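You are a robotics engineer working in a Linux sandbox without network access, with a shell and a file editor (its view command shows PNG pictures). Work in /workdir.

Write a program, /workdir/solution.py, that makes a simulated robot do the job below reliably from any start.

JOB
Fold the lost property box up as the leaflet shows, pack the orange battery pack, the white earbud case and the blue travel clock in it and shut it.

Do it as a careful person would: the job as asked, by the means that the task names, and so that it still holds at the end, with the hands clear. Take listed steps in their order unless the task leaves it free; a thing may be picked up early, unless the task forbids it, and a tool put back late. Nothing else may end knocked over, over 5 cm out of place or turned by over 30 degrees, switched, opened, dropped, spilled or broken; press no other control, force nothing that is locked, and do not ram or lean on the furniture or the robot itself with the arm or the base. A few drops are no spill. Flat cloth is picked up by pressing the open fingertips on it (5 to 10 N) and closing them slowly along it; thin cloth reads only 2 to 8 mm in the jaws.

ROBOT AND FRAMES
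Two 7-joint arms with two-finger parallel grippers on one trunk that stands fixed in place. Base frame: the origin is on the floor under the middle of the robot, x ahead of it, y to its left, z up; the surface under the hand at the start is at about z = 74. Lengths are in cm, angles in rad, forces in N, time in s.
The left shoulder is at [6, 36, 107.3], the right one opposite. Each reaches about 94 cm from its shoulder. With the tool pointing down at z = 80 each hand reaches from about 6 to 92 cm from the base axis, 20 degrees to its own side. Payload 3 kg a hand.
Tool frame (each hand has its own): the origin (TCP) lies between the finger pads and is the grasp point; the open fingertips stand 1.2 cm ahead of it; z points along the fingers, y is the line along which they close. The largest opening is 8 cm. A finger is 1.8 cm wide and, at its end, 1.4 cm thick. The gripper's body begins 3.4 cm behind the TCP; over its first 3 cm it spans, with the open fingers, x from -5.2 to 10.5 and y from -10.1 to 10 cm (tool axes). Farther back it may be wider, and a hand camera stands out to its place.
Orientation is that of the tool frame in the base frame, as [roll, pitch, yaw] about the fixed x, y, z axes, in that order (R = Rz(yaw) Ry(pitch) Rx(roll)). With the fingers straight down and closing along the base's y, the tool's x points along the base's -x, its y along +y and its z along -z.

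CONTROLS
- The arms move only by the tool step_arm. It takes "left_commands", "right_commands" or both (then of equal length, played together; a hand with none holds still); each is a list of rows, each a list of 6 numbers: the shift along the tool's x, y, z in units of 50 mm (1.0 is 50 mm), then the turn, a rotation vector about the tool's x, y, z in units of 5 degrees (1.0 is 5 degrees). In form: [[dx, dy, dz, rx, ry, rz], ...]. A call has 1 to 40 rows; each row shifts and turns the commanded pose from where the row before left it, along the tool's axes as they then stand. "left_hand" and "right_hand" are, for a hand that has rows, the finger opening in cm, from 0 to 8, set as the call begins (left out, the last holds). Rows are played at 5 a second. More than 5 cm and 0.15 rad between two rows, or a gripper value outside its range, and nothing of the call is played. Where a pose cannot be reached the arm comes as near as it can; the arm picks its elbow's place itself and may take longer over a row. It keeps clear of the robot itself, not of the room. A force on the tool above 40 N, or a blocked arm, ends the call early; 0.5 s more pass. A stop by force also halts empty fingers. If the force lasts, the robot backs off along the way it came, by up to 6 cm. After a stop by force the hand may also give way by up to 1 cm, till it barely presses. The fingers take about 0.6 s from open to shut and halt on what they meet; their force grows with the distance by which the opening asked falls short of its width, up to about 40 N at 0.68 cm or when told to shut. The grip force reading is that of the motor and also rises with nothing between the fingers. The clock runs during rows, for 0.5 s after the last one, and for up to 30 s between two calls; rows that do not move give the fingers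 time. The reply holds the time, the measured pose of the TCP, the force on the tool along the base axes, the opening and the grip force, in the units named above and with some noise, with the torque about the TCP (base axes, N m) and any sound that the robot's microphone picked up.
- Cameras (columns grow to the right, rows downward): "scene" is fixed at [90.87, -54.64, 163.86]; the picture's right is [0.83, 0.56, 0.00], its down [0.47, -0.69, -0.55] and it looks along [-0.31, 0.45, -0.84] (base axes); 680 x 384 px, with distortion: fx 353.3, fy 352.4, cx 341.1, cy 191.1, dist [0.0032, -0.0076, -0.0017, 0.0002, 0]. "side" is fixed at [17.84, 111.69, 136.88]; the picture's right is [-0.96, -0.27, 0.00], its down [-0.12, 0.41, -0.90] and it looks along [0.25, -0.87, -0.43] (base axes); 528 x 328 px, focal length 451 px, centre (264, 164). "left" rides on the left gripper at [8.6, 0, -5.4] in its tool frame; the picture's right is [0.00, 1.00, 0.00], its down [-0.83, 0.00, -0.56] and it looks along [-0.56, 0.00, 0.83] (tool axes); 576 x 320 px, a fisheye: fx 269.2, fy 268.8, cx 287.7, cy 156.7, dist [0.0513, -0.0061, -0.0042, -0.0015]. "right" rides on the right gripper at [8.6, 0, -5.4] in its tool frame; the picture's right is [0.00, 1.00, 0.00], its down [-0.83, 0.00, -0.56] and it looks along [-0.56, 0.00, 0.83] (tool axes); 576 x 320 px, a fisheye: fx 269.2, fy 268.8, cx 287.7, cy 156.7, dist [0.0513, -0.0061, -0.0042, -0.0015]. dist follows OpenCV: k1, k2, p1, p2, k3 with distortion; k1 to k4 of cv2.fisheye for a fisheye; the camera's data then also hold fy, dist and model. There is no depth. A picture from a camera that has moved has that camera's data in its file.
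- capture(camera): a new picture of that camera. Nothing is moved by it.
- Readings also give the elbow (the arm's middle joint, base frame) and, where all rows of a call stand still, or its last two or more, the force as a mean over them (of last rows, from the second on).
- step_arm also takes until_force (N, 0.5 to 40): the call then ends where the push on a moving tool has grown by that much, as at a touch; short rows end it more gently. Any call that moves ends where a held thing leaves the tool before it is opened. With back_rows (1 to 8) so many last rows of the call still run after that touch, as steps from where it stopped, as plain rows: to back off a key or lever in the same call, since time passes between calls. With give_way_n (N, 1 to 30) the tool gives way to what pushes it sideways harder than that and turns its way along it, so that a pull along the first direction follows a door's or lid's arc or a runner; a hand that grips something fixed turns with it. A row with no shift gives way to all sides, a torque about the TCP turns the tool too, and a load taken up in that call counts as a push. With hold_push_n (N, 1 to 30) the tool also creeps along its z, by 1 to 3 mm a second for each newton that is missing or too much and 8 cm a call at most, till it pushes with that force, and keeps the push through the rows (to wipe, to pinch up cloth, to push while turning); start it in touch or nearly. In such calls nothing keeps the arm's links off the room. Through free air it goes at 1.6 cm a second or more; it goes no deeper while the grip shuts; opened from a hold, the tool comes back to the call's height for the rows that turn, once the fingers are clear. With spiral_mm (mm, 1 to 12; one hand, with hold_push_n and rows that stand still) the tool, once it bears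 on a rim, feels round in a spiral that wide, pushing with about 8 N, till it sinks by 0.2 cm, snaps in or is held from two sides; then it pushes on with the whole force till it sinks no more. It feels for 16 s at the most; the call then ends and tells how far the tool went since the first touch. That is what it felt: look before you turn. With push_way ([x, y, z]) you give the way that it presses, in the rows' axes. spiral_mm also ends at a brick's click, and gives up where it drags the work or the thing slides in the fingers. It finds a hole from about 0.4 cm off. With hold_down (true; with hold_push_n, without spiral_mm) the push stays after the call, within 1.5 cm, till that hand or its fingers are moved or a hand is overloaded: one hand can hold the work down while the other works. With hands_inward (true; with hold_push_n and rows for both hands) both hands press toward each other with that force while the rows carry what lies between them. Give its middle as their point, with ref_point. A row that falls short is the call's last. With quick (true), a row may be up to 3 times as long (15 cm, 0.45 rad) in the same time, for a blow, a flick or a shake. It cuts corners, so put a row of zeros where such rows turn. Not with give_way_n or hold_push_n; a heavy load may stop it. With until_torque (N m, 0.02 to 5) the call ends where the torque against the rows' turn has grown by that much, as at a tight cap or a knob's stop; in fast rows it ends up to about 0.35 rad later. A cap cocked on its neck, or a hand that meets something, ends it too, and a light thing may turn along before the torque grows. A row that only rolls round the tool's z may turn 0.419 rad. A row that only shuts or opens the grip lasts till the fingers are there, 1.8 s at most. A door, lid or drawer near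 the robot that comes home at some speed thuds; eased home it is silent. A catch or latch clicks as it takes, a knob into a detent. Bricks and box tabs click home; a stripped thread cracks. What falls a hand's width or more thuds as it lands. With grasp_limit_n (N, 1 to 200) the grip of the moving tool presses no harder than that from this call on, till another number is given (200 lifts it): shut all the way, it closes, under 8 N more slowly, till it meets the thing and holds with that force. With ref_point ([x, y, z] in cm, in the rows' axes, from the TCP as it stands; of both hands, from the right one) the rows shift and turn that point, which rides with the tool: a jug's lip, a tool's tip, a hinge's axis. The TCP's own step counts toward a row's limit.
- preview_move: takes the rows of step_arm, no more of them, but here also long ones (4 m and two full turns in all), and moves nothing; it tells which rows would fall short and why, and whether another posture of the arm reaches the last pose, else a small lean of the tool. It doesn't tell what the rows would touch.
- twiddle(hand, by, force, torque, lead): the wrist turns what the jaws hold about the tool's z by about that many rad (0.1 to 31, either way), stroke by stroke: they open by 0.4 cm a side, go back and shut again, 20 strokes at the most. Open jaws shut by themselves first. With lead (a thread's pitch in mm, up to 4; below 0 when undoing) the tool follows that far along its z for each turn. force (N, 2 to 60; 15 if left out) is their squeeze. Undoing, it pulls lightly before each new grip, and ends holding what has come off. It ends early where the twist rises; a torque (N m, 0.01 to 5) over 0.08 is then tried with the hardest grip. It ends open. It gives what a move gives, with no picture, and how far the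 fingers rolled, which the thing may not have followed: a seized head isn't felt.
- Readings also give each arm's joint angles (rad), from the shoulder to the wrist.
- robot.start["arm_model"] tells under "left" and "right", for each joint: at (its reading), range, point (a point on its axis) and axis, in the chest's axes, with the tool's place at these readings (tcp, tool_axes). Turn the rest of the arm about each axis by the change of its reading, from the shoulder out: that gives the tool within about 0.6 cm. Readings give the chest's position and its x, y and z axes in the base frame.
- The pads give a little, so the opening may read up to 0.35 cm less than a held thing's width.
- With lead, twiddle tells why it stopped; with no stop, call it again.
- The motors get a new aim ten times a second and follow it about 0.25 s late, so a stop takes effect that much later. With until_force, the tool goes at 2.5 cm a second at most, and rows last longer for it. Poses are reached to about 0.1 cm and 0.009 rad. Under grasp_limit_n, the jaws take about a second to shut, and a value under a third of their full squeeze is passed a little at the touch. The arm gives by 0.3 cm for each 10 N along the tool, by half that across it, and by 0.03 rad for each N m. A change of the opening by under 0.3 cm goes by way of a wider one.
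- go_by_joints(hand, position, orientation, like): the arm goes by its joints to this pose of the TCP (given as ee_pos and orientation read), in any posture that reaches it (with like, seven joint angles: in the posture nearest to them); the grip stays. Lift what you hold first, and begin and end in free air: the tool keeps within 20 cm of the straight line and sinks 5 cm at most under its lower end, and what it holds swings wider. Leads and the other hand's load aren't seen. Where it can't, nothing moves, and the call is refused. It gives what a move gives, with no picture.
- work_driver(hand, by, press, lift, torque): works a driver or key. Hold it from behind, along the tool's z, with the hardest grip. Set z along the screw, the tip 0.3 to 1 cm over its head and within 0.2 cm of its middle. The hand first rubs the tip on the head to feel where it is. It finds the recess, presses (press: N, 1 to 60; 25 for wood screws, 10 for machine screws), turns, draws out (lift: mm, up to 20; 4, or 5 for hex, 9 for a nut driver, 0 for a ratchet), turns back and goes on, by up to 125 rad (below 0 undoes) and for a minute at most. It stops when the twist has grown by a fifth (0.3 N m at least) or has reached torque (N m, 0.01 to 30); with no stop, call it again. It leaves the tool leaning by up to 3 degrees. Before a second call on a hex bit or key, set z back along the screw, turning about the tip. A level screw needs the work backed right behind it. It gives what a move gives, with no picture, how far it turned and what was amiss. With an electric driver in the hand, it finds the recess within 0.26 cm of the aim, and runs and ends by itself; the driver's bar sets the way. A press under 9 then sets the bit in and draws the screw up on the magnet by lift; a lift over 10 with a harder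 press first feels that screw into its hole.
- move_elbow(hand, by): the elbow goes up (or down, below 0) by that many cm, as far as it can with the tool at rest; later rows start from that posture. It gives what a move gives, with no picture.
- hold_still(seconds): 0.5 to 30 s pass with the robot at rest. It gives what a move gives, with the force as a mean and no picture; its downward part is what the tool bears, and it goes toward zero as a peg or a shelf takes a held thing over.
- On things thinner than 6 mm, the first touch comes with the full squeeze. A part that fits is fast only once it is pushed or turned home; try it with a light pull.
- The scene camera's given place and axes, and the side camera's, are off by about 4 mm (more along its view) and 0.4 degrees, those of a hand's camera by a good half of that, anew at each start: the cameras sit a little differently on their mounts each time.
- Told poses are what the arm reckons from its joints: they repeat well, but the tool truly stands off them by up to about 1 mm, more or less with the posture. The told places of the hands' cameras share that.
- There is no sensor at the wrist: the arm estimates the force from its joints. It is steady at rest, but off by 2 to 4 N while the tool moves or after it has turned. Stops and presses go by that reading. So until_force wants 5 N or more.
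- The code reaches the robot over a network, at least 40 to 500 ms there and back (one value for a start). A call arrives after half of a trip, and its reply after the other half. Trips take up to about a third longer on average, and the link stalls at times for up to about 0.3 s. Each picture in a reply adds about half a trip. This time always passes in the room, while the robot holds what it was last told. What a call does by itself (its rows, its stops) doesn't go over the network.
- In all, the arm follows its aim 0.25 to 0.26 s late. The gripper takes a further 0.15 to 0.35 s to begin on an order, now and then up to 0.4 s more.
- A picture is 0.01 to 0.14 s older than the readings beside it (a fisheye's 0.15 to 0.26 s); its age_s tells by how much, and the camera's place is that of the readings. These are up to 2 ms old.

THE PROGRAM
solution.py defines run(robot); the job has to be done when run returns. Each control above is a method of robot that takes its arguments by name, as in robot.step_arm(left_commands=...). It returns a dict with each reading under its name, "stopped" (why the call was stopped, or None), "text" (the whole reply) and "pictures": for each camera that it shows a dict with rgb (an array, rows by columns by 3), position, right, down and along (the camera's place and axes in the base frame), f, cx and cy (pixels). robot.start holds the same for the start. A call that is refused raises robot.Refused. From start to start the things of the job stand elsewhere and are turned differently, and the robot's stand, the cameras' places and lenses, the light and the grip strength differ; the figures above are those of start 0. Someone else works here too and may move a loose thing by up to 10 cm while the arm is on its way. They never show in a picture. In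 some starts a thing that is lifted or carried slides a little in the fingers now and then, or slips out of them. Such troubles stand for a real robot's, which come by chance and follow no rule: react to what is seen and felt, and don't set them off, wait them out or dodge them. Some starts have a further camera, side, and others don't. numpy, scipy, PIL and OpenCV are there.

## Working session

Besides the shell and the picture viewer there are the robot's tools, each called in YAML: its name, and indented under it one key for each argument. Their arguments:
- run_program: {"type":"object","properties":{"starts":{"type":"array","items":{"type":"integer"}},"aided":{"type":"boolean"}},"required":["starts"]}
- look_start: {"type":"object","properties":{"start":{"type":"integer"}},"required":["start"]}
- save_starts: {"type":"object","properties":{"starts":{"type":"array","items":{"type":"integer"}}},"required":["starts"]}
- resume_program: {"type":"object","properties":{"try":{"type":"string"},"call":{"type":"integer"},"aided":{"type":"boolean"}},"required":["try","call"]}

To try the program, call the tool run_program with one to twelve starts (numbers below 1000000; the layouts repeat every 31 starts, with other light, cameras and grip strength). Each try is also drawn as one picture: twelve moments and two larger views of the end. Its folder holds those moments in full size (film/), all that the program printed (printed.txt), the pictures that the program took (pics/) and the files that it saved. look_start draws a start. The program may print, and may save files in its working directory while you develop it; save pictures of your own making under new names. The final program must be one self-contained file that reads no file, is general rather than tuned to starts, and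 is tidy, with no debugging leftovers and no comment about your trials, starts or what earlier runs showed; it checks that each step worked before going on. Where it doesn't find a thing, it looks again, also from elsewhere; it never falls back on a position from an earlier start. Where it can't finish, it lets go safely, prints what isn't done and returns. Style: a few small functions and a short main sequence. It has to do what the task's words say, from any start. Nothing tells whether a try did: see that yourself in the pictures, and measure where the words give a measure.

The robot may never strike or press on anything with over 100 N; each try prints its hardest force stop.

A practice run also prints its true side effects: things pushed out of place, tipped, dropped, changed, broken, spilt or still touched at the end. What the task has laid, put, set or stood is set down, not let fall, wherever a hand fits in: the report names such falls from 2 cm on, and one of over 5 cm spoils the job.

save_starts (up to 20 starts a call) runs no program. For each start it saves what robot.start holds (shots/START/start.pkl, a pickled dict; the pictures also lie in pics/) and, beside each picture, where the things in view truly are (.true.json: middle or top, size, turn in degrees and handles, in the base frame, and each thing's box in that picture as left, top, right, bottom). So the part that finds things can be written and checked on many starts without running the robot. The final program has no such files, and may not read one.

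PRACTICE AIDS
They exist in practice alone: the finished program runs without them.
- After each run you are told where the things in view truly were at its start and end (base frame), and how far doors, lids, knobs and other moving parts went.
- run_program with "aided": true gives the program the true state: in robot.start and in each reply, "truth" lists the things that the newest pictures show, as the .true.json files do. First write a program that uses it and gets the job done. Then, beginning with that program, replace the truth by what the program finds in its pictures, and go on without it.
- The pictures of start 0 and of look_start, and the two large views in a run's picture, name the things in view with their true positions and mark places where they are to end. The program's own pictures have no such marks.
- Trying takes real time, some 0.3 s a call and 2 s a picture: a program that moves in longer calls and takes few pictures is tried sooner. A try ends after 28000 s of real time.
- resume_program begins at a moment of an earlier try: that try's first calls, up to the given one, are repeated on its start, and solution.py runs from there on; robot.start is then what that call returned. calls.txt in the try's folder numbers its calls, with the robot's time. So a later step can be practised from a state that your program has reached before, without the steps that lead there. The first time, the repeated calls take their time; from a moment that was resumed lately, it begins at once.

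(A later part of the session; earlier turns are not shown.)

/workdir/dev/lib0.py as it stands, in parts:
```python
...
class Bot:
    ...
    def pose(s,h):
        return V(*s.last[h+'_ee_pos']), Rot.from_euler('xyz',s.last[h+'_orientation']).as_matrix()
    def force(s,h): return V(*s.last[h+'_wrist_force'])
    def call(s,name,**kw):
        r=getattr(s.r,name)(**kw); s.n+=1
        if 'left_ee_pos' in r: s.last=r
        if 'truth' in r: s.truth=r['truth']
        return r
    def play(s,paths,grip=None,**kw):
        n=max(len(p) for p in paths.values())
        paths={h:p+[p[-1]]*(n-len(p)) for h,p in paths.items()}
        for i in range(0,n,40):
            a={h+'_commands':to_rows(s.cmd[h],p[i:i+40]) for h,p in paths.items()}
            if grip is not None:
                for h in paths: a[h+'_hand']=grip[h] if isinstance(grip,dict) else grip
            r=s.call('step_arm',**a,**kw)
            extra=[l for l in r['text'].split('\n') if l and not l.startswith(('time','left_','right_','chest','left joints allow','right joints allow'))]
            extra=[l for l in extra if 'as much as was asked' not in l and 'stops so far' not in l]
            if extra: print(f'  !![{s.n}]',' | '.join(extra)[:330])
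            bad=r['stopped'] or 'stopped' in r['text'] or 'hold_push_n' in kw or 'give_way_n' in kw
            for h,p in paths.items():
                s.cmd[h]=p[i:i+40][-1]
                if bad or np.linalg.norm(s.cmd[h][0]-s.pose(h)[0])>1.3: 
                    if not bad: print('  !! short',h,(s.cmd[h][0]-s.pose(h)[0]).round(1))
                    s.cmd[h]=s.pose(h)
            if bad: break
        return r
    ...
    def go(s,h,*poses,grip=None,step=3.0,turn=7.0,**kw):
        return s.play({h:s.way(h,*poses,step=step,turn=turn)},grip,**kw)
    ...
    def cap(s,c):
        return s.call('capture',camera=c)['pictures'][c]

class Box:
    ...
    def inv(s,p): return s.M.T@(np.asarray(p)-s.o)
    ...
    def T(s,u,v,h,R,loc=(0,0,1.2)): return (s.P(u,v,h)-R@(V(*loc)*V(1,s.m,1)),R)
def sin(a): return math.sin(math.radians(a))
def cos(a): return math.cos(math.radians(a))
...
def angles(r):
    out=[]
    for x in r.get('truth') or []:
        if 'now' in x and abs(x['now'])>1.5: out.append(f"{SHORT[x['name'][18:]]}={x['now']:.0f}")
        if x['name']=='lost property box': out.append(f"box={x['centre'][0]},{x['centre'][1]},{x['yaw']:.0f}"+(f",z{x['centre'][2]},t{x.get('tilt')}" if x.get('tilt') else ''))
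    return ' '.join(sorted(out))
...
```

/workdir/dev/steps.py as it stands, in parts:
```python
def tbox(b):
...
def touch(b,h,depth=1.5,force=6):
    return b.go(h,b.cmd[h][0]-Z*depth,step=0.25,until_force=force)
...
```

View /workdir/runs/013_start0/film.png

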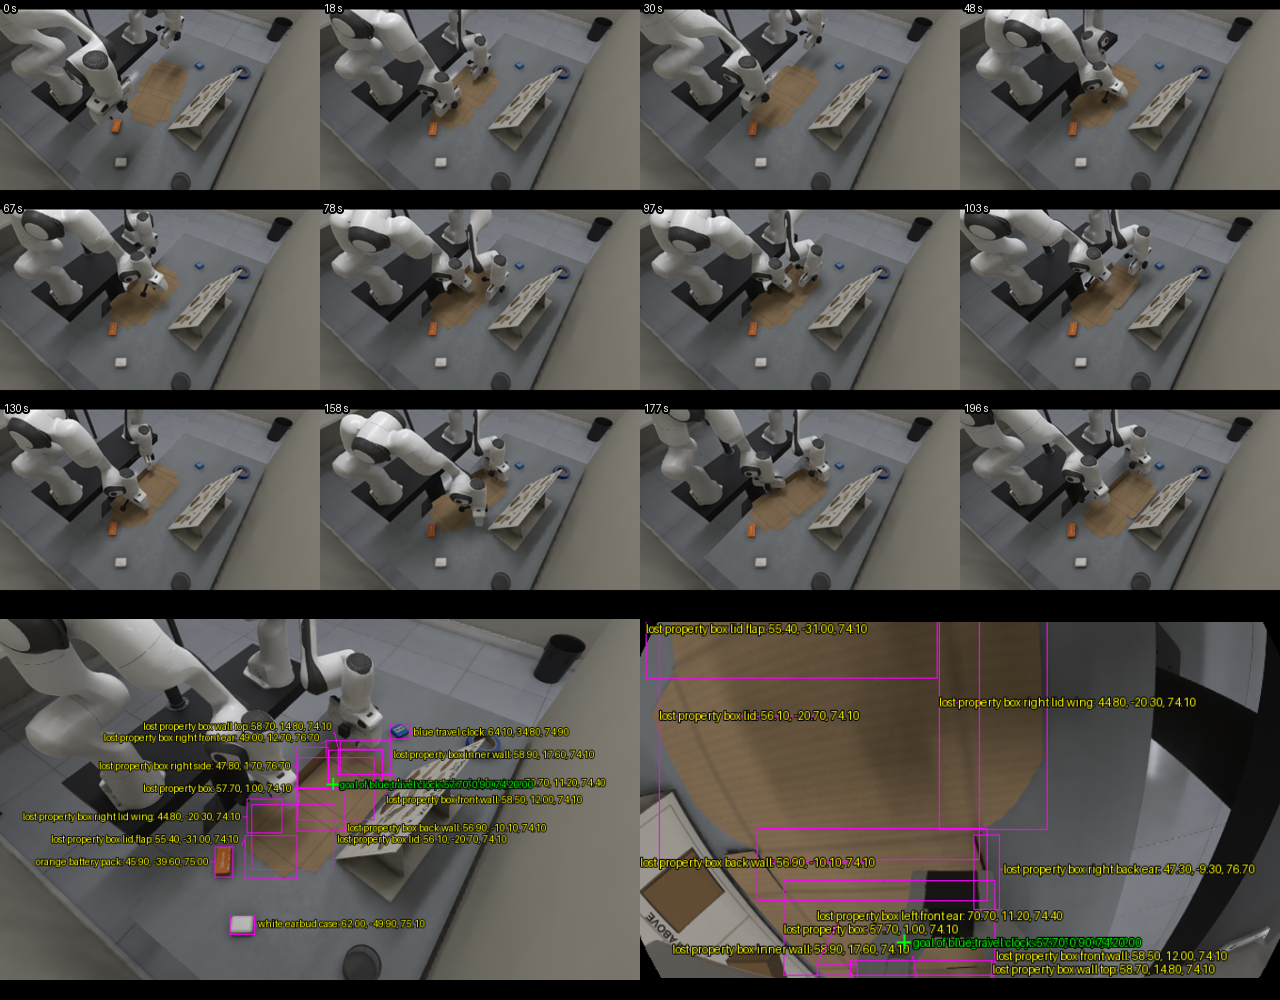

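```bash
cd /workdir; sed -n 24,34p runs/013_start0/calls.txt | cut -c1-150
cat > dev/e1.py <<'EOF'
def tr(b,name):
    return next((x['now'] for x in b.truth if x['name'].endswith(name)),np.nan)
def run(robot,B=None,edge=36):
    b=Bot(robot); b.B=B; B=Box((45.6,0.9),(-0.01,1)); b.cap('scene'); B=tbox(b)
    F='left'; s=1; v=3
    for lean,pre,turn,top in ((1,0.4,0,12),(-4,0.4,0,12),(-8,0.4,0,12),(-8,0.4,1,12),(-15,0.4,0,12),(-4,0.7,0,12),(-4,0.25,0,12),(-6,0.4,0,40)):
        loc=(0.9,0,1.2)
        P=lambda u,h,t=0: B.T(u,v,h,B.R(lu=lean-turn*t),loc)
        b.go(F,P(15.8,0.8)); touch(b,F); h0=B.inv(b.cmd[F][0]+b.cmd[F][1]@loc)[2]
        b.go(F,P(15.8,h0-0.15),P(14.8-pre,h0-0.15),step=0.25)
        out=[]
        for t in range(0,top+1,3 if top<20 else 4):
            if t: b.go(F,P(9.6+(5.2-pre)*cos(t),h0+5.2*sin(t),t),step=0.25)
            p,R=b.pose(F); c=B.inv(p+R@loc); a=tr(b,'left side')
            out.append(f"{a:.1f}:{c[2]-5.2*sin(a):.2f}/{np.hypot(c[0]-9.6,c[2]-.1):.2f}/{b.force(F)[0]:.0f}")
        b.call('hold_still',seconds=3); out.append(f"held {tr(b,'left side'):.1f}")
        b.go(F,P(15.8,1.2)); 
        print(lean,pre,turn,f'h0={h0:.2f}',*out,'rest',tr(b,'left side'),angles({'truth':b.truth})[-18:])
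EOF
cat dev/lib0.py dev/steps.py dev/e1.py > solution.py
```

```text
24 65.0 s step_arm
25 66.6 s step_arm
26 68.7 s step_arm
27 70.3 s step_arm
28 71.8 s step_arm
29 77.6 s step_arm
30 79.4 s step_arm
31 81.5 s step_arm
32 83.7 s step_arm
33 85.8 s step_arm
34 88.4 s step_arm
```

resume_program:
  try: "runs/013_start0"
  call: 29
  aided: true

```text
start 0: the program ran to its end; ended at 196 s after 79 calls; force stops 1, the hardest at 40 N; side effects: parcel is still touched; picture: runs/014_start0/film.png
truly, at the start (base frame, cm): lost property box middle [49.7, 7.9, 74.1], turned -168.0 degrees; orange battery pack middle [46.3, -35.9, 75.0], turned 118.0 degrees; lost property box inside top [49.7, 7.7, 74.2], turned -168.0 degrees; white earbud case middle [62.0, -49.9, 75.1], turned -145.0 degrees; blue travel clock middle [64.1, 34.8, 74.9], turned 67.0 degrees; lost property box front wall middle [47.4, 18.7, 74.1], turned to -0.0 degrees (shut 90.0, open 0.0); lost property box wall top middle [46.8, 21.5, 74.1], turned to -0.0 degrees (shut 90.0, open 0.0); lost property box inner wall middle [46.2, 24.2, 74.1], turned to -0.0 degrees (shut 90.0, open 0.0); lost property box left front ear middle [59.3, 21.3, 74.1], turned to -0.0 degrees (shut 90.0, open 0.0); lost property box right front ear middle [35.5, 16.2, 74.1], turned to -0.0 degrees (shut 90.0, open 0.0); lost property box left side middle [61.6, 10.4, 74.1], turned to 0.0 degrees (shut 90.0, open 0.0); lost property box right side middle [37.8, 5.3, 74.1], turned to 0.0 degrees (shut 90.0, open 0.0); lost property box lid flap middle [56.4, -23.5, 74.1], turned to 0.0 degrees (shut 90.0, open 0.0); lost property box back wall middle [52.0, -3.0, 74.1], turned to -0.0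 degrees (shut 90.0, open 0.0); lost property box left back ear middle [63.9, -0.3, 74.1], turned to 0.0 degrees (shut 90.0, open 0.0); lost property box right back ear middle [40.1, -5.5, 74.1], turned to 0.0 degrees (shut 90.0, open 0.0)
truly, at the end (base frame, cm): lost property box middle [45.0, 1.0, 74.1], turned -178.0 degrees; orange battery pack middle [46.0, -38.4, 75.0], turned 124.0 degrees; lost property box inside top [45.0, 0.9, 74.2], turned -178.0 degrees; white earbud case middle [62.0, -49.9, 75.1], turned -145.0 degrees; blue travel clock middle [64.1, 34.8, 74.9], turned 67.0 degrees; lost property box left side middle [57.2, 1.3, 74.1], turned to 0.3 degrees (shut 90.0, open 0.0); lost property box right back ear middle [35.3, -10.3, 76.6], turned to -0.7 degrees (shut 90.0, open 0.0); lost property box right side middle [35.0, 0.7, 76.7], turned to 81.1 degrees (shut 90.0, open 0.0); lost property box back wall middle [45.3, -10.1, 74.1], turned to 0.0 degrees (shut 90.0, open 0.0); lost property box left front ear middle [56.9, 12.4, 74.1], turned to 0.0 degrees (shut 90.0, open 0.0); lost property box left back ear middle [57.5, -9.7, 74.1], turned to 0.2 degrees (shut 90.0, open 0.0); lost property box right lid wing middle [34.3, -21.5, 74.1], turned to 0.1 degrees (shut 90.0, open 0.0); lost property box right front ear middle [34.7, 11.8, 76.6], turned to -0.7 degrees (shut 90.0, open 0.0); lost property box lid middle [45.6, -20.8, 74.1], turned to -0.0 degrees (shut 90.0, open 0.0); lost property box front wall middle [44.7, 12.0, 74.1], turned to -0.0 degrees (shut 90.0, open 0.0); lost property box wall top middle [44.7, 14.9, 74.1], turned to 0.3 degrees (shut 90.0, open 0.0)
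truly, parts that move: lost property box front wall turns from 90 (shut) to 0 (open) degrees: -0 at the start, -0 to 0.1 on the way, -0 at the end; lost property box wall top turns from 90 (shut) to 0 (open) degrees: -0 at the start, -0 to 0.3 on the way, 0.3 at the end; lost property box inner wall turns from 90 (shut) to 0 (open) degrees: -0 at the start, -0 to -0 on the way, -0 at the end; lost property box left front ear turns from 90 (shut) to 0 (open) degrees: -0 at the start, -0 to 0.1 on the way, 0 at the end; lost property box right front ear turns from 90 (shut) to 0 (open) degrees: -0 at the start, -4.3 to -0 on the way, -0.7 at the end; lost property box left side turns from 90 (shut) to 0 (open) degrees: 0 at the start, 0 to 10.7 on the way, 0.3 at the end; lost property box right side turns from 90 (shut) to 0 (open) degrees: 0 at the start, -0.1 to 139.7 on the way, 81.1 at the end; lost property box lid flap turns from 90 (shut) to 0 (open) degrees: 0 at the start, 0 to 0.2 on the way, 0.2 at the end
1 0.4 0 h0=0.05 0.2:0.04/5.15/7 3.7:0.04/5.02/8 6.0:0.02/5.02/8 8.5:0.06/4.98/8 10.6:0.13/4.99/7 held -0.0 rest -0.0  box=45.5,0.9,-180
-4 0.4 0 h0=0.04 -0.0:0.01/5.00/3 2.2:0.02/4.91/4 5.2:0.00/4.93/2 8.0:0.02/4.91/1 10.7:0.07/4.89/2 held 10.0 rest -0.0  box=45.4,1.0,-179
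-8 0.4 0 h0=0.02 -0.0:0.01/4.94/2 2.1:0.02/4.88/1 5.5:0.02/4.86/1 0.1:0.76/4.86/-1 0.1:1.06/4.84/-2 held 0.1 rest 0.1  box=45.4,1.0,-179
-8 0.4 1 h0=0.05 0.1:-0.00/4.91/4 2.2:0.01/4.88/5 4.4:0.01/4.86/4 6.8:0.15/4.85/3 0.0:1.10/4.77/1 held 0.0 rest 0.0  box=45.3,1.0,-179
  !![40] stopped in row 2 (left hand): the force on the tool passed its limit at 40 N (the readings are from after the stop); the commanded pose is now the measured one
-15 0.4 0 h0=0.03 0.0:0.03/6.29/-0 -0.0:0.22/4.81/1 -0.0:0.46/4.80/1 -0.0:0.71/4.81/1 -0.0:1.05/4.77/0 held -0.0 rest -0.0  box=45.4,1.0,-179
-4 0.7 0 h0=-0.00 0.0:0.02/4.71/5 2.0:0.02/4.57/3 4.0:0.16/4.50/3 4.8:0.32/4.49/3 6.1:0.54/4.55/3 held 6.1 rest 0.3  box=45.0,1.0,-178
-4 0.25 0 h0=0.05 0.3:-0.01/5.04/4 0.3:0.28/4.89/2 0.3:0.53/4.93/2 0.3:0.81/4.92/1 0.3:1.07/4.97/1 held 0.3 rest 0.3  box=45.0,1.0,-178
-6 0.4 0 h0=0.04 0.3:-0.01/5.05/5 0.3:0.34/4.85/0 0.3:0.71/4.86/0 0.3:1.04/4.91/0 0.3:1.41/4.87/0 0.3:1.74/4.86/1 0.3:2.11/4.89/1 0.3:2.42/4.88/0 0.3:2.74/4.91/-0 0.3:3.00/4.91/-0 0.3:3.30/4.96/-0 held 0.3 rest 0.3  box=45.0,1.0,-178
```

```bash
cd /workdir
cat > dev/e1.py <<'EOF'
def tr(b,name):
    return next((x['now'] for x in b.truth if x['name'].endswith(name)),np.nan)
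def run(robot,B=None,edge=36):
    b=Bot(robot); b.B=B; b.cap('scene'); B=tbox(b)
    F='left'; s=1; v=3; ue=14.8
    for lean,d,turn,top in ((1,0,0,12),(-2,0,0,12),(-4,0,0,12),(-4,0.15,0,12),(-4,-0.15,0,12),(-7,0,0,12),(-7,0.15,0,12),(-4,0,1,12),(-10,0,0,12),(-4,0,0,45)):
        loc=(0.9,0,1.2)
        P=lambda u,h,t=0: B.T(u,v,h,B.R(lu=lean-turn*t),loc)
        C=lambda: B.inv(b.pose(F)[0]+b.pose(F)[1]@loc)
        b.go(F,P(ue+0.8,0.6)); b.go(F,P(ue+0.8,-0.6),step=0.12,until_force=6); h0=C()[2]
        b.go(F,P(ue+0.8,h0-0.08),P(ue+0.5,h0-0.08),step=0.25); f0=b.force(F)
        r=b.go(F,P(ue-0.8,h0-0.08),step=0.08,until_force=5); u0=C()[0]; f1=b.force(F)-f0
        u1=u0+d; b.go(F,P(u1,h0-0.08)); h1=C()[2]; f2=b.force(F)-f0
        b.play({F:[P(u1-5.2*(1-cos(t)),h0+5.2*sin(t),t) for t in np.linspace(0,top,2+top//12)[1:]]})
        out=[]
        for k in range(3):
            c=C(); a=tr(b,'left side')
            out.append(f"{a:.1f}:{c[2]-5.2*sin(a):.2f}/{(b.force(F)-f0)[0]:.0f}")
            if k<2: b.call('hold_still',seconds=1)
        b.go(F,P(ue+1,1.2)); ue=u0+0.2
        print(lean,d,turn,f'h0={h0:.2f} u0={u0:.2f} h1={h1:.2f} f={f1[0]:.1f},{f2[0]:.1f},z{f2[2]:.0f}',*out,'rest',tr(b,'left side'),angles({'truth':b.truth})[-14:])
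EOF
sed -i "s/if 'as much as was asked' not in l/if 'touch' not in l and 'as much as was asked' not in l/" dev/lib0.py
cat dev/lib0.py dev/steps.py dev/e1.py > solution.py
```

```text
(no output)
```

resume_program:
  try: "runs/013_start0"
  call: 29
  aided: true

```text
start 0: the program ran to its end; ended at 200 s after 91 calls; force stops 0; side effects: parcel is still touched; picture: runs/015_start0/film.png
truly, at the start (base frame, cm): lost property box middle [49.7, 7.9, 74.1], turned -168.0 degrees; orange battery pack middle [46.3, -35.9, 75.0], turned 118.0 degrees; lost property box inside top [49.7, 7.7, 74.2], turned -168.0 degrees; white earbud case middle [62.0, -49.9, 75.1], turned -145.0 degrees; blue travel clock middle [64.1, 34.8, 74.9], turned 67.0 degrees; lost property box front wall middle [47.4, 18.7, 74.1], turned to -0.0 degrees (shut 90.0, open 0.0); lost property box wall top middle [46.8, 21.5, 74.1], turned to -0.0 degrees (shut 90.0, open 0.0); lost property box inner wall middle [46.2, 24.2, 74.1], turned to -0.0 degrees (shut 90.0, open 0.0); lost property box left front ear middle [59.3, 21.3, 74.1], turned to -0.0 degrees (shut 90.0, open 0.0); lost property box right front ear middle [35.5, 16.2, 74.1], turned to -0.0 degrees (shut 90.0, open 0.0); lost property box left side middle [61.6, 10.4, 74.1], turned to 0.0 degrees (shut 90.0, open 0.0); lost property box right side middle [37.8, 5.3, 74.1], turned to 0.0 degrees (shut 90.0, open 0.0); lost property box lid flap middle [56.4, -23.5, 74.1], turned to 0.0 degrees (shut 90.0, open 0.0); lost property box back wall middle [52.0, -3.0, 74.1], turned to -0.0 degrees (shut 90.0, open 0.0); lost property box left back ear middle [63.9, -0.3, 74.1], turned to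 0.0 degrees (shut 90.0, open 0.0); lost property box right back ear middle [40.1, -5.5, 74.1], turned to 0.0 degrees (shut 90.0, open 0.0)
truly, at the end (base frame, cm): lost property box middle [45.6, 0.8, 74.1], turned 179.0 degrees; orange battery pack middle [46.0, -38.4, 75.0], turned 124.0 degrees; lost property box inside top [45.6, 0.7, 74.2], turned 179.0 degrees; white earbud case middle [62.0, -49.9, 75.1], turned -145.0 degrees; blue travel clock middle [64.1, 34.8, 74.9], turned 67.0 degrees; lost property box right back ear middle [35.4, -10.0, 76.6], turned to -0.7 degrees (shut 90.0, open 0.0); lost property box right side middle [35.6, 1.0, 76.7], turned to 81.1 degrees (shut 90.0, open 0.0); lost property box back wall middle [45.5, -10.2, 74.1], turned to 0.1 degrees (shut 90.0, open 0.0); lost property box left side middle [57.9, 0.7, 74.1], turned to 1.0 degrees (shut 90.0, open 0.0); lost property box left front ear middle [58.0, 11.8, 74.2], turned to 0.0 degrees (shut 90.0, open 0.0); lost property box left back ear middle [57.6, -10.3, 74.2], turned to 0.3 degrees (shut 90.0, open 0.0); lost property box right lid wing middle [34.0, -21.1, 74.1], turned to 0.1 degrees (shut 90.0, open 0.0); lost property box right front ear middle [35.8, 12.1, 76.6], turned to -0.7 degrees (shut 90.0, open 0.0); lost property box lid middle [45.3, -20.9, 74.1], turned to -0.1 degrees (shut 90.0, open 0.0); box leaflet middle [83.6, -1.4, 87.3], turned -96.0 degrees; lost property box front wall middle [45.8, 11.9, 74.1], turned to -0.0 degrees (shut 90.0, open 0.0)
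truly, parts that move: lost property box front wall turns from 90 (shut) to 0 (open) degrees: -0 at the start, -0 to 0.1 on the way, -0 at the end; lost property box wall top turns from 90 (shut) to 0 (open) degrees: -0 at the start, -0 to 0.3 on the way, 0.3 at the end; lost property box inner wall turns from 90 (shut) to 0 (open) degrees: -0 at the start, -0 to -0 on the way, -0 at the end; lost property box left front ear turns from 90 (shut) to 0 (open) degrees: -0 at the start, -0 to -0 on the way, 0 at the end; lost property box right front ear turns from 90 (shut) to 0 (open) degrees: -0 at the start, -0.8 to -0 on the way, -0.7 at the end; lost property box left side turns from 90 (shut) to 0 (open) degrees: 0 at the start, 0 to 1.2 on the way, 1 at the end; lost property box right side turns from 90 (shut) to 0 (open) degrees: 0 at the start, 0 to 81.2 on the way, 81.1 at the end; lost property box lid flap turns from 90 (shut) to 0 (open) degrees: 0 at the start, 0 to 0 on the way, 0 at the end
1 0 0 h0=0.06 u0=14.80 h1=0.05 f=-3.3,-2.8,z4 0.9:0.94/0 0.9:0.97/0 0.9:0.97/0 rest 0.9 x=45.6,0.8,179
-2 0 0 h0=0.02 u0=14.85 h1=0.03 f=-4.2,-3.9,z2 1.2:0.85/-2 1.2:0.86/-2 1.2:0.86/-2 rest 1.2 x=45.6,0.8,179
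-4 0 0 h0=0.04 u0=15.16 h1=0.02 f=-4.4,-5.5,z4 1.1:0.97/-2 1.1:0.98/-2 1.1:0.98/-2 rest 1.1 x=45.6,0.8,179
-4 0.15 0 h0=0.03 u0=15.67 h1=0.01 f=-4.3,-8.0,z7 1.1:0.92/-3 1.1:0.94/-3 1.1:0.94/-3 rest 1.1 x=45.6,0.8,179
-4 -0.15 0 h0=0.04 u0=16.29 h1=0.02 f=-3.3,-1.0,z3 1.1:0.86/-4 1.1:0.94/-4 1.1:0.94/-4 rest 1.1 x=45.6,0.8,179
-7 0 0 h0=0.01 u0=16.89 h1=0.01 f=-1.1,-4.3,z3 1.1:0.92/-2 1.1:0.92/-2 1.1:0.92/-2 rest 1.1 x=45.6,0.8,179
-7 0.15 0 h0=0.02 u0=17.26 h1=0.02 f=-2.3,-6.1,z2 1.1:0.92/-2 1.1:0.90/-2 1.1:0.90/-2 rest 1.1 x=45.6,0.8,179
-4 0 1 h0=0.03 u0=17.96 h1=0.03 f=-3.2,-3.7,z1 1.1:0.95/-4 1.1:0.94/-4 1.1:0.94/-4 rest 1.1 x=45.6,0.8,179
-10 0 0 h0=0.02 u0=18.60 h1=0.01 f=-3.4,-2.8,z2 1.1:0.93/-1 1.1:0.93/-1 1.1:0.93/-1 rest 1.1 x=45.6,0.8,179
-4 0 0 h0=0.02 u0=19.22 h1=0.01 f=0.3,-2.9,z3 1.0:3.45/-2 1.0:3.51/-2 1.0:3.51/-2 rest 1.0 x=45.6,0.8,179
```

```bash
cd /workdir; cat > dev/e1.py <<'EOF'
def tr(b,name,key='now'):
    return next((x[key] for x in b.truth if x['name'].endswith(name)),np.nan)
def run(robot,B=None,edge=36):
    b=Bot(robot); b.B=B; b.cap('scene'); B=tbox(b)
    F='left'; s=1; v=3
    for lean,d,turn,top in ((1,0.3,0,12),(-2,0.3,0,12),(-4,0.3,0,12),(-4,0.15,0,12),(-7,0.3,0,12),(-4,0.3,1,12),(-10,0.3,0,12),(-4,0.45,0,12),(-2,0.15,0,12),(-4,0.3,0,45)):
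        loc=(0.9,0,1.2); B=tbox(b); ue=14.8
        P=lambda u,h,t=0: B.T(u,v,h,B.R(lu=lean-turn*t),loc)
        C=lambda: B.inv(b.pose(F)[0]+b.pose(F)[1]@loc)
        b.go(F,P(ue+0.6,0.6)); b.go(F,P(ue+0.6,-0.6),step=0.12,until_force=6); h0=C()[2]
        u1=ue-d; b.go(F,P(ue+0.6,h0-0.05),P(u1,h0-0.05),step=0.25); c1=C(); f2=b.force(F)
        b.play({F:[P(u1-5.2*(1-cos(t)),h0+5.2*sin(t),t) for t in np.linspace(0,top,2+top//13)[1:]]})
        out=[]
        for k in range(3):
            c=C(); a=tr(b,'left side')
            out.append(f"{a:.1f}:{c[2]-5.2*sin(a):.2f}/{c[0]:.2f}/{b.force(F)[0]:.0f}")
            if k<2: b.call('hold_still',seconds=1)
        b.go(F,P(ue+1,1.2))
        print(lean,d,turn,f'h0={h0:.2f} u1={c1[0]:.2f} h1={c1[2]:.2f} f={f2[0]:.1f},z{f2[2]:.0f}',*out,'rest',tr(b,'left side'),angles({'truth':b.truth})[-14:])
EOF
cat dev/lib0.py dev/steps.py dev/e1.py > solution.py
```

```text
(no output)
```

resume_program:
  try: "runs/013_start0"
  call: 29
  aided: true

```text
start 0: the program crashed; ended at 135 s after 40 calls; force stops 0; side effects: parcel is still touched; parcel left side is still touched; picture: runs/016_start0/film.png
truly, at the start (base frame, cm): lost property box middle [49.7, 7.9, 74.1], turned -168.0 degrees; orange battery pack middle [46.3, -35.9, 75.0], turned 118.0 degrees; lost property box inside top [49.7, 7.7, 74.2], turned -168.0 degrees; white earbud case middle [62.0, -49.9, 75.1], turned -145.0 degrees; blue travel clock middle [64.1, 34.8, 74.9], turned 67.0 degrees; lost property box front wall middle [47.4, 18.7, 74.1], turned to -0.0 degrees (shut 90.0, open 0.0); lost property box wall top middle [46.8, 21.5, 74.1], turned to -0.0 degrees (shut 90.0, open 0.0); lost property box inner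 wall middle [46.2, 24.2, 74.1], turned to -0.0 degrees (shut 90.0, open 0.0); lost property box left front ear middle [59.3, 21.3, 74.1], turned to -0.0 degrees (shut 90.0, open 0.0); lost property box right front ear middle [35.5, 16.2, 74.1], turned to -0.0 degrees (shut 90.0, open 0.0); lost property box left side middle [61.6, 10.4, 74.1], turned to 0.0 degrees (shut 90.0, open 0.0); lost property box right side middle [37.8, 5.3, 74.1], turned to 0.0 degrees (shut 90.0, open 0.0); lost property box lid flap middle [56.4, -23.5, 74.1], turned to 0.0 degrees (shut 90.0, open 0.0); lost property box back wall middle [52.0, -3.0, 74.1], turned to -0.0 degrees (shut 90.0, open 0.0); lost property box left back ear middle [63.9, -0.3, 74.1], turned to 0.0 degrees (shut 90.0, open 0.0); lost property box right back ear middle [40.1, -5.5, 74.1], turned to 0.0 degrees (shut 90.0, open 0.0)
truly, at the end (base frame, cm): lost property box middle [45.3, 1.1, 74.1], turned -178.0 degrees; orange battery pack middle [46.0, -38.4, 75.0], turned 124.0 degrees; lost property box inside top [45.3, 1.0, 74.2], turned -178.0 degrees; white earbud case middle [62.0, -49.9, 75.1], turned -145.0 degrees; blue travel clock middle [64.1, 34.8, 74.9], turned 67.0 degrees; lost property box left side middle [57.5, 1.4, 74.1], turned to -0.0 degrees (shut 90.0, open 0.0); lost property box right back ear middle [35.6, -10.2, 76.6], turned to -0.8 degrees (shut 90.0, open 0.0); lost property box right side middle [35.3, 0.8, 76.7], turned to 81.1 degrees (shut 90.0, open 0.0); lost property box back wall middle [45.6, -10.0, 74.1], turned to 0.1 degrees (shut 90.0, open 0.0); lost property box left front ear middle [57.1, 12.6, 74.1], turned to 0.0 degrees (shut 90.0, open 0.0); lost property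 box left back ear middle [57.8, -9.6, 74.1], turned to 0.3 degrees (shut 90.0, open 0.0); lost property box right lid wing middle [34.6, -21.4, 74.1], turned to 0.1 degrees (shut 90.0, open 0.0); lost property box right front ear middle [34.9, 11.9, 76.6], turned to -0.8 degrees (shut 90.0, open 0.0); lost property box lid middle [45.9, -20.7, 74.1], turned to -0.1 degrees (shut 90.0, open 0.0); lost property box front wall middle [45.0, 12.2, 74.1], turned to -0.0 degrees (shut 90.0, open 0.0); lost property box wall top middle [44.9, 15.0, 74.1], turned to 0.3 degrees (shut 90.0, open 0.0)
truly, parts that move: lost property box front wall turns from 90 (shut) to 0 (open) degrees: -0 at the start, -0 to 0.1 on the way, -0 at the end; lost property box wall top turns from 90 (shut) to 0 (open) degrees: -0 at the start, -0 to 0.3 on the way, 0.3 at the end; lost property box inner wall turns from 90 (shut) to 0 (open) degrees: -0 at the start, -0 to -0 on the way, -0 at the end; lost property box left front ear turns from 90 (shut) to 0 (open) degrees: -0 at the start, -0 to -0 on the way, 0 at the end; lost property box right front ear turns from 90 (shut) to 0 (open) degrees: -0 at the start, -0.8 to -0 on the way, -0.8 at the end; lost property box left side turns from 90 (shut) to 0 (open) degrees: 0 at the start, 0 to 12 on the way, -0 at the end; lost property box right side turns from 90 (shut) to 0 (open) degrees: 0 at the start, 0 to 81.2 on the way, 81.1 at the end; lost property box lid flap turns from 90 (shut) to 0 (open) degrees: 0 at the start, 0 to 0 on the way, 0 at the end
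1 0.3 0 h0=0.05 u1=14.71 h1=0.05 f=4.7,z1 10.8:0.07/14.56/5 -0.0:1.11/14.42/1 -0.0:1.11/14.42/1 rest -0.0 x=45.5,0.9,180
-2 0.3 0 h0=0.04 u1=14.78 h1=0.03 f=9.0,z2 -0.0:1.04/14.45/0 -0.0:1.06/14.49/0 -0.0:1.06/14.49/0 rest -0.0 =45.5,0.9,-180
-4 0.3 0 h0=0.03 u1=14.71 h1=0.01 f=5.6,z1 10.9:0.09/14.57/5 10.1:0.18/14.54/5 -0.0:1.12/14.44/0 rest -0.0 =45.4,1.0,-179
-4 0.15 0 h0=0.01 u1=14.80 h1=0.03 f=3.3,z-0 1.0:0.97/14.52/-0 1.0:0.96/14.52/-0 1.0:0.96/14.52/-0 rest 1.0 =45.4,1.0,-179
-7 0.3 0 h0=0.03 u1=14.76 h1=0.04 f=6.1,z2 12.0:-0.02/14.56/6 10.8:0.10/14.53/5 10.2:0.15/14.52/5 rest -0.0 =45.3,1.1,-178
Traceback (most recent call last):
  File "solution.py", line 185, in run
    b.play({F:[P(u1-5.2*(1-cos(t)),h0+5.2*sin(t),t) for t in np.linspace(0,top,2+top//13)[1:]]})
    ~~~~~~^^^^^^^^^^^^^^^^^^^^^^^^^^^^^^^^^^^^^^^^^^^^^^^^^^^^^^^^^^^^^^^^^^^^^^^^^^^^^^^^^^^^^^
  File "solution.py", line 44, in play
    r=s.call('step_arm',**a,**kw)
  File "solution.py", line 33, in call
    r=getattr(s.r,name)(**kw); s.n+=1
Refused: row 1 steps farther than a row can; nothing moved
```

```bash
cd /workdir; for r in 007 008 009; do echo == $r; cut -c1-170 runs/${r}_start0/printed.txt | head -42; done | head -120; sed -n '/^def run/,$p' runs/008_start0/solution.py
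```

```text
== 007
[3] touch r p=[-7.27 -0.04  1.6 ] F=[ 0.3  0.3 -0.7] w=6.99 box=[49.7, 7.9, 74.1],-168.0,t0
[5] hold r p=[-7.24 -0.02  1.56] F=[-4.7 -1.8 12.6] w=7.02 box=[49.7, 7.9, 74.1],-168.0,t0
[6]  l p=[12.46  1.95  2.46] F=[2.1 1.7 0.2] w=6.0 box=[49.7, 7.9, 74.1],-168.0,t0
[7] touch l p=[12.49  1.98  1.4 ] F=[-1.4  0.1  0.4] w=6.0 box=[49.7, 7.9, 74.1],-168.0,t0
0.09603251746958108
[9] 14.8 l p=[11.95  2.    1.36] F=[ 2.1 -1.4  0.8] w=6.03 box=[49.7, 7.9, 74.1],-168.0,t0
[11] 14.6 l p=[11.73  2.05  1.37] F=[ 2.5 -1.6  1.2] w=6.03 box=[49.6, 7.9, 74.1],-168.0,t0
[13] 14.4 l p=[11.55  2.06  1.37] F=[ 2.8 -1.2  0.7] w=6.03 box=[49.5, 7.8, 74.1],-167.0,t0
[15] 14.2 l p=[11.35  2.08  1.39] F=[ 2.6 -0.7  0.4] w=6.03 box=[49.3, 7.8, 74.1],-167.0,t0
[19] 5 l p=[11.24  2.1   1.71] F=[ 0.8 -1.8 -1.7] w=6.0 box=[49.1, 7.8, 74.1],-167.0,t0
[21] 10 l p=[11.16  2.01  2.02] F=[ 0.5 -1.9 -1.9] w=6.0 box=[49.1, 7.8, 74.1],-167.0,t0
[23] 20 l p=[10.98  2.07  2.79] F=[ 0.2 -1.3 -1.5] w=6.0 box=[49.1, 7.8, 74.1],-167.0,t0
[25] 30 l p=[10.63  2.02  3.43] F=[ 1.2 -1.7 -1.6] w=6.0 box=[49.1, 7.8, 74.1],-167.0,t0
[27] 45 l p=[9.89 2.   4.25] F=[ 0.8 -0.5 -1.8] w=6.0 box=[49.1, 7.8, 74.1],-167.0,t0
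[31] off l p=[12.9   2.01 13.32] F=[ 0.3 -1.9 -2.7] w=6.0 box=[49.1, 7.8, 74.1],-167.0,t0
[32] off l p=[12.92  2.   13.3 ] F=[-0.  -1.9 -2.1] w=6.0 box=[49.1, 7.8, 74.1],-167.0,t0
== 008
[3] touch r p=[-7.24 -0.04  1.57] F=[ 0.1 -0.3  0.2] w=6.99 oF=[2 2 0] box=[49.7, 7.9, 74.1],-168.0,t0
[4] hold r p=[-7.14  0.03  1.56] F=[-5.2 -1.4 13.3] w=7.02 oF=[2 2 0] box=[49.8, 7.9, 74.1],-168.0,t0
[5]  l p=[12.52  1.97  2.6 ] F=[3.2 2.3 0.7] w=6.0 oF=[-6 -1 14] box=[49.8, 7.9, 74.1],-168.0,t0
[6] touch l p=[12.48  1.97  1.37] F=[-0.8 -0.8 -0.5] w=6.0 oF=[-5 -1 14] box=[49.8, 7.9, 74.1],-168.0,t0
0.06603251746957994
[8] 14.8 l p=[11.91  2.05  1.36] F=[ 1.7 -1.4  1.6] w=6.03 oF=[-5  0 14] box=[49.8, 8.0, 74.1],-168.0,t0
[10] 14.6 l p=[11.86  2.06  1.35] F=[ 5.9 -2.8  0.1] w=6.06 oF=[-6 -1 13] box=[49.8, 8.0, 74.1],-168.0,t0
[12] 14.4 l p=[11.78  2.09  1.36] F=[10.1 -1.5 -0.8] w=6.12 oF=[-6 -1 13] box=[49.8, 8.0, 74.1],-168.0,t0
[14] 14.2 l p=[11.71  2.12  1.4 ] F=[11.1 -0.6 -1. ] w=6.15 oF=[-8 -2 12] box=[49.7, 8.0, 74.1],-168.0,t0
[18] 5 l p=[11.66  2.12  1.87] F=[11.8 -0.9 -0.9] w=6.15 oF=[-9 -4 13] box=[49.7, 8.0, 74.1],-168.0,t0 S+=6
[20] 10 l p=[11.61  2.16  2.18] F=[11.6 -2.3 -1.3] w=6.12 oF=[-9 -3 13] box=[49.7, 8.0, 74.1],-168.0,t0 S+=9
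[22] 20 l p=[10.97  2.02  2.79] F=[ 0.6 -2.1 -1.7] w=6.0 oF=[-7  0 14] box=[49.7, 8.0, 74.1],-168.0,t0
[24] 30 l p=[10.63  2.02  3.44] F=[ 0.4 -2.9 -1.8] w=6.0 oF=[-6  0 15] box=[49.7, 8.0, 74.1],-168.0,t0
[26] 45 l p=[9.87 1.99 4.32] F=[ 0.  -1.4 -1.5] w=6.0 oF=[-5 -2 14] box=[49.8, 8.0, 74.1],-168.0,t0
[30] off l p=[12.85  2.06 13.29] F=[ 0.1 -1.6 -1.7] w=6.0 oF=[-4 -1 15] box=[49.8, 8.0, 74.1],-168.0,t0
[31] off l p=[12.89  2.05 13.32] F=[ 0.  -1.7 -1.2] w=6.0 oF=[-3 -2 14] box=[49.8, 8.0, 74.1],-168.0,t0
== 009
[3] hold r p=[-7.69  0.08  1.56] F=[-4.1 -3.2 17.6] w=6.99 oF=[ 2  2 -1] box=[49.8, 7.9, 74.1],-168.0,t0
[6] pad1.6 0.3 h0=0.05 l p=[10.88  1.04  1.34] F=[5.3 1.7 1.4] w=8.01 oF=[-3 -2 17] box=[49.8, 7.9, 74.1],-168.0,t0
    -> [[-0.0], [-0.0], [-0.0], [-0.0], [-0.0]] [-1.4 -0.1 -3. ]
[14] pad1.6 0.6 h0=0.07 l p=[10.86  1.09  1.35] F=[11.7 -1.9  1. ] w=8.01 oF=[-4 -3 17] box=[49.8, 8.0, 74.1],-168.0,t0
    -> [[0.1], [0.1], [0.1], [0.1], [0.1]] [-0.1  0.1  0.2]
[22] x0 0.3 h0=0.05 l p=[15.79  1.07  1.24] F=[4.4 1.  3.6] w=0.0 oF=[-1  0 18] box=[49.8, 8.0, 74.1],-168.0,t0
    -> [[14.3], [14.3], [14.3], [14.3], [0.0]] [ 5.9 -1.1 -0.8]
[30] x0 0.6 h0=0.00 l p=[15.75  1.04  1.25] F=[11.3 -1.6  1.3] w=0.0 oF=[-5  0 17] box=[49.8, 8.0, 74.1],-168.0,t0 S-=1
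    -> [[15.6], [15.6], [15.7], [15.7], [2.6]] [ 9.8 -1.5 -1.3]
[38] x-3 0.4 h0=0.02 l p=[15.65  0.96  1.26] F=[11.  -0.8  4.3] w=0.0 oF=[-1 -1 20] box=[49.7, 8.0, 74.1],-168.0,t0 S+=3 S-=1
    -> [[17.8], [17.8], [17.8], [17.8], [5.0]] [ 8.7 -0.   1. ]
[46] x+3 0.4 h0=0.12 l p=[15.7   1.06  1.24] F=[ 7.8 -0.   1.7] w=0.0 oF=[-4 -2 18] box=[49.7, 8.1, 74.1],-168.0,t0 S+=5 S-=1
    -> [[21.0], [21.0], [21.1], [21.1], [7.4]] [ 6.1 -0.6 -0.3]
[54] x-8 0.4 h0=0.01 l p=[15.62  1.09  1.34] F=[11.7 -0.7 -0.3] w=0.0 oF=[-2 -2 18] box=[49.8, 8.1, 74.1],-168.0,t0 S+=8 S-=1
    -> [[22.7], [22.7], [22.7], [22.7], [8.5]] [ 7.1 -0.7 -1.4]
[62] x0open 0.4 h0=0.05 l p=[15.66  0.98  1.23] F=[10.5 -2.4  2.1] w=5.07 oF=[-2 -2 18] box=[49.8, 8.1, 74.1],-168.0,t0 S+=9 S-=1
    -> [[24.2], [24.2], [24.2], [24.3], [10.0]] [ 5.9 -0.6 -0.1]
def run(robot):
    b=Bot(robot); B=true_box(robot.start['truth'])
    Rh=rot(B.v,-12)@frame(-Z,B.v)
    Rl=rot(B.v,2)@frame(-Z,B.u)
    b.play({'right':b.way('right',(B.P(-8,-2,8),Rh)),'left':b.way('left',(B.P(15,8,12),Rl))},grip={'right':7,'left':6})
    b.go('right',tip_pose(B.P(-7,0,1),Rh,(0,0,1.2)))
    b.go('right',tip_pose(B.P(-7,0,-0.5),Rh,(0,0,1.2)),step=0.2,until_force=6); show(b,B,'right','touch')
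    b.play({'right':[b.cmd['right']]*5},hold_push_n=15,hold_down=True); show(b,B,'right','hold')
    pad=(0,3.0,1.2)
    b.go('left',tip_pose(B.P(15.5,2,1.2),Rl,pad)); show(b,B,'left')
    b.go('left',tip_pose(B.P(15.5,2,-0.5),Rl,pad),step=0.2,until_force=6); show(b,B,'left','touch')
    h0=B.inv(b.cmd['left'][0]+Rl@V(*pad))[2]; print(h0)
    for u in (14.8,14.6,14.4,14.2):
        b.go('left',tip_pose(B.P(u,2,h0-0.1),Rl,pad),step=0.2); b.call('hold_still',seconds=0.5); show(b,B,'left',u)
    b.cap('left'); b.cap('side')
    for a in (5,10,20,30,45):
        r=4.6; t=math.radians(a)
        b.go('left',tip_pose(B.P(9.6+r*math.cos(t),2,h0+r*math.sin(t)*0.9),Rl,pad),step=0.3); b.call('hold_still',seconds=0.5); show(b,B,'left',a)
    b.cap('left'); b.cap('side')
    b.go('left',b.cmd['left'][0]+B.D(3,0,1));b.go('left',b.cmd['left'][0]+B.D(0,0,8)); show(b,B,'left','off')
    b.call('hold_still',seconds=5); show(b,B,'left','off')
```

```bash
cd /workdir; sed -n '/^def run/,$p' runs/009_start0/solution.py; cut -c1-150 runs/010_start0/printed.txt | head -24; grep -E 'pressed|lifted' runs/011_start0/printed.txt | cut -c1-150
```

```text
def run(robot):
    b=Bot(robot); B=true_box(robot.start['truth'])
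    Rh=rot(B.v,-15)@frame(-Z,B.v)
    Rp=frame(-Z,B.u); Rx=frame(-Z,B.v)
    b.play({'right':b.way('right',(B.P(-8,-2,8),Rh)),'left':b.way('left',(B.P(15,8,12),Rp))},grip={'right':7,'left':8})
    b.go('right',tip_pose(B.P(-7.5,0,0.6),Rh,(0,0,1.2)))
    b.play({'right':[b.cmd['right']]*5},hold_push_n=18,hold_down=True); show(b,B,'right','hold')
    def ang():
        return [x['now'] for x in b.truth if x['name'].endswith('left side')]
    for name,R,w,loc,pre in (('pad1.6',rot(B.v,1.6)@Rp,8,(0,4,1.2),0.3),('pad1.6',rot(B.v,1.6)@Rp,8,(0,4,1.2),0.6),
        ('x0',Rx,0,(0.9,0,1.2),0.3),('x0',Rx,0,(0.9,0,1.2),0.6),('x-3',rot(B.v,-3)@Rx,0,(0.9,0,1.2),0.4),('x+3',rot(B.v,3)@Rx,0,(0.9,0,1.2),0.4),('x-8',rot(B.v,-8)@Rx,0,(0.9,0,1.2),0.4),('x0open',Rx,5,(0.9,0,1.2),0.4)):
        B=true_box(b.truth) if False else B
        u0=B.inv([x for x in b.truth if x['name']=='lost property box'][0]['centre'])[0]
        b.go('left',tip_pose(B.P(15.6,1,4),R,loc),tip_pose(B.P(15.6,1,0.8),R,loc),grip=w)
        b.go('left',tip_pose(B.P(15.6,1,-0.5),R,loc),step=0.15,until_force=6)
        h0=B.inv(b.cmd['left'][0]+R@V(*loc))[2]
        b.go('left',tip_pose(B.P(15.6,1,h0-0.2),R,loc),tip_pose(B.P(14.8+u0-pre,1,h0-0.2),R,loc),step=0.25); show(b,B,'left',f'{name} {pre} h0={h0:.2f}')
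        r=5.2-pre
        b.play({'left':[tip_pose(B.P(9.6+u0+r*math.cos(t),1,h0+5.2*math.sin(t)),R,loc) for t in np.radians([5,10,15])]})
        out=[ang()]; F=(B.M.T@b.force('left')).round(1)
        for s in (0.5,1,2):
            b.call('hold_still',seconds=s); out.append(ang())
        b.go('left',b.cmd['left'][0]+B.D(1.5,0,0.5)); out.append(ang())
        print('    ->',out,F)
[2] touch l p=[-0.   11.01  1.42] F=[0.6 0.4 1.3] w=0.0 oF=[ 1 -1  0] box=[49.7, 7.8, 74.1],-168.0,t0
[3] touch r p=[ -0.01 -22.05   1.43] F=[-0.6  0.4 -0.2] w=0.0 oF=[0 1 1] box=[49.7, 7.9, 74.1],-168.0,t0
[4] dragged l p=[ 0.02 11.12  1.42] F=[1.8 4.5 9.4] w=0.0 oF=[2 1 8] box=[46.2, 4.4, 74.1],-175.0,t0
  !![6] stops so far: 1, the hardest at 49 N | stopped in row 7 (left hand): the force on the tool passed its limit at 49 N (the readings are from aft
  !![7] stops so far: 2, the hardest at 49 N | stopped in row 2 (right hand): the force on the tool passed its limit at 40 N (the readings are from af
  !![8] stops so far: 2, the hardest at 49 N
  !![9] stops so far: 2, the hardest at 49 N
  !![10] stops so far: 2, the hardest at 49 N
  !![11] stops so far: 2, the hardest at 49 N
[11] pressed l p=[15.4   0.04  1.28] F=[3.7 1.3 3.5] w=0.0 oF=[0 1 0] box=[45.8, 4.4, 74.1],-174.0,t0
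  !![12] stops so far: 2, the hardest at 49 N
[12] lifted l p=[14.2   0.01  4.68] F=[ 1.7 -1.1  0.2] w=0.0 oF=[-3  2  0] box=[45.6, 4.3, 74.1],-174.0,t0
  !![13] stops so far: 2, the hardest at 49 N
[13] free l p=[16.59  7.51  2.16] F=[-1.  -1.3  1.7] w=0.0 oF=[1 1 0] box=[45.6, 4.3, 74.1],-174.0,t0
  !![14] stops so far: 2, the hardest at 49 N
[14] 85 l p=[11.07  7.48  4.94] F=[-0.5  1.3  1.1] w=0.0 oF=[-1  3  1] box=[45.6, 4.3, 74.1],-174.0,t0
  !![15] stops so far: 2, the hardest at 49 N
[15] 95 l p=[10.47  7.53  5.11] F=[0.2 0.2 0.6] w=0.0 oF=[0 2 0] box=[45.6, 4.3, 74.1],-174.0,t0
  !![16] stops so far: 2, the hardest at 49 N
[16] 100 l p=[10.09  7.54  5.1 ] F=[-0.  -0.1  1.3] w=0.0 oF=[1 2 2] box=[45.6, 4.3, 74.1],-174.0,t0
  !![17] stops so far: 2, the hardest at 49 N
[17]    free l p=[12.08  7.51  5.  ] F=[-0.9  1.1  1.2] w=0.0 oF=[ 1  1 -1] box=[45.6, 4.3, 74.1],-174.0,t0
  !![18] stops so far: 2, the hardest at 49 N
[18] 105 l p=[9.73 7.57 5.01] F=[1.3 0.7 1.3] w=0.0 oF=[ 0 -1 -1] box=[45.6, 4.3, 74.1],-174.0,t0
[16] pressed l p=[15.85  3.13  1.25] F=[10.2  1.1  2.1] w=0.0 oF=[-3  0 17] box=49.9,8.0,-168
[17] lifted l p=[14.48  3.17  4.73] F=[5.9 0.4 2.2] w=0.0 oF=[-4 -3 18] S+=42 box=49.8,8.0,-167
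[33] pressed l p=[-15.55   4.16   0.17] F=[-6.8  0.3  1.5] w=0.0 oF=[-1 -3 17] S+=55 box=49.9,8.1,-167
[34] lifted l p=[-14.39   4.24   3.61] F=[-7.2  2.9  1.4] w=0.0 oF=[ 2 -4 18] S+=55 S-=37 box=50.1,8.1,-168
```

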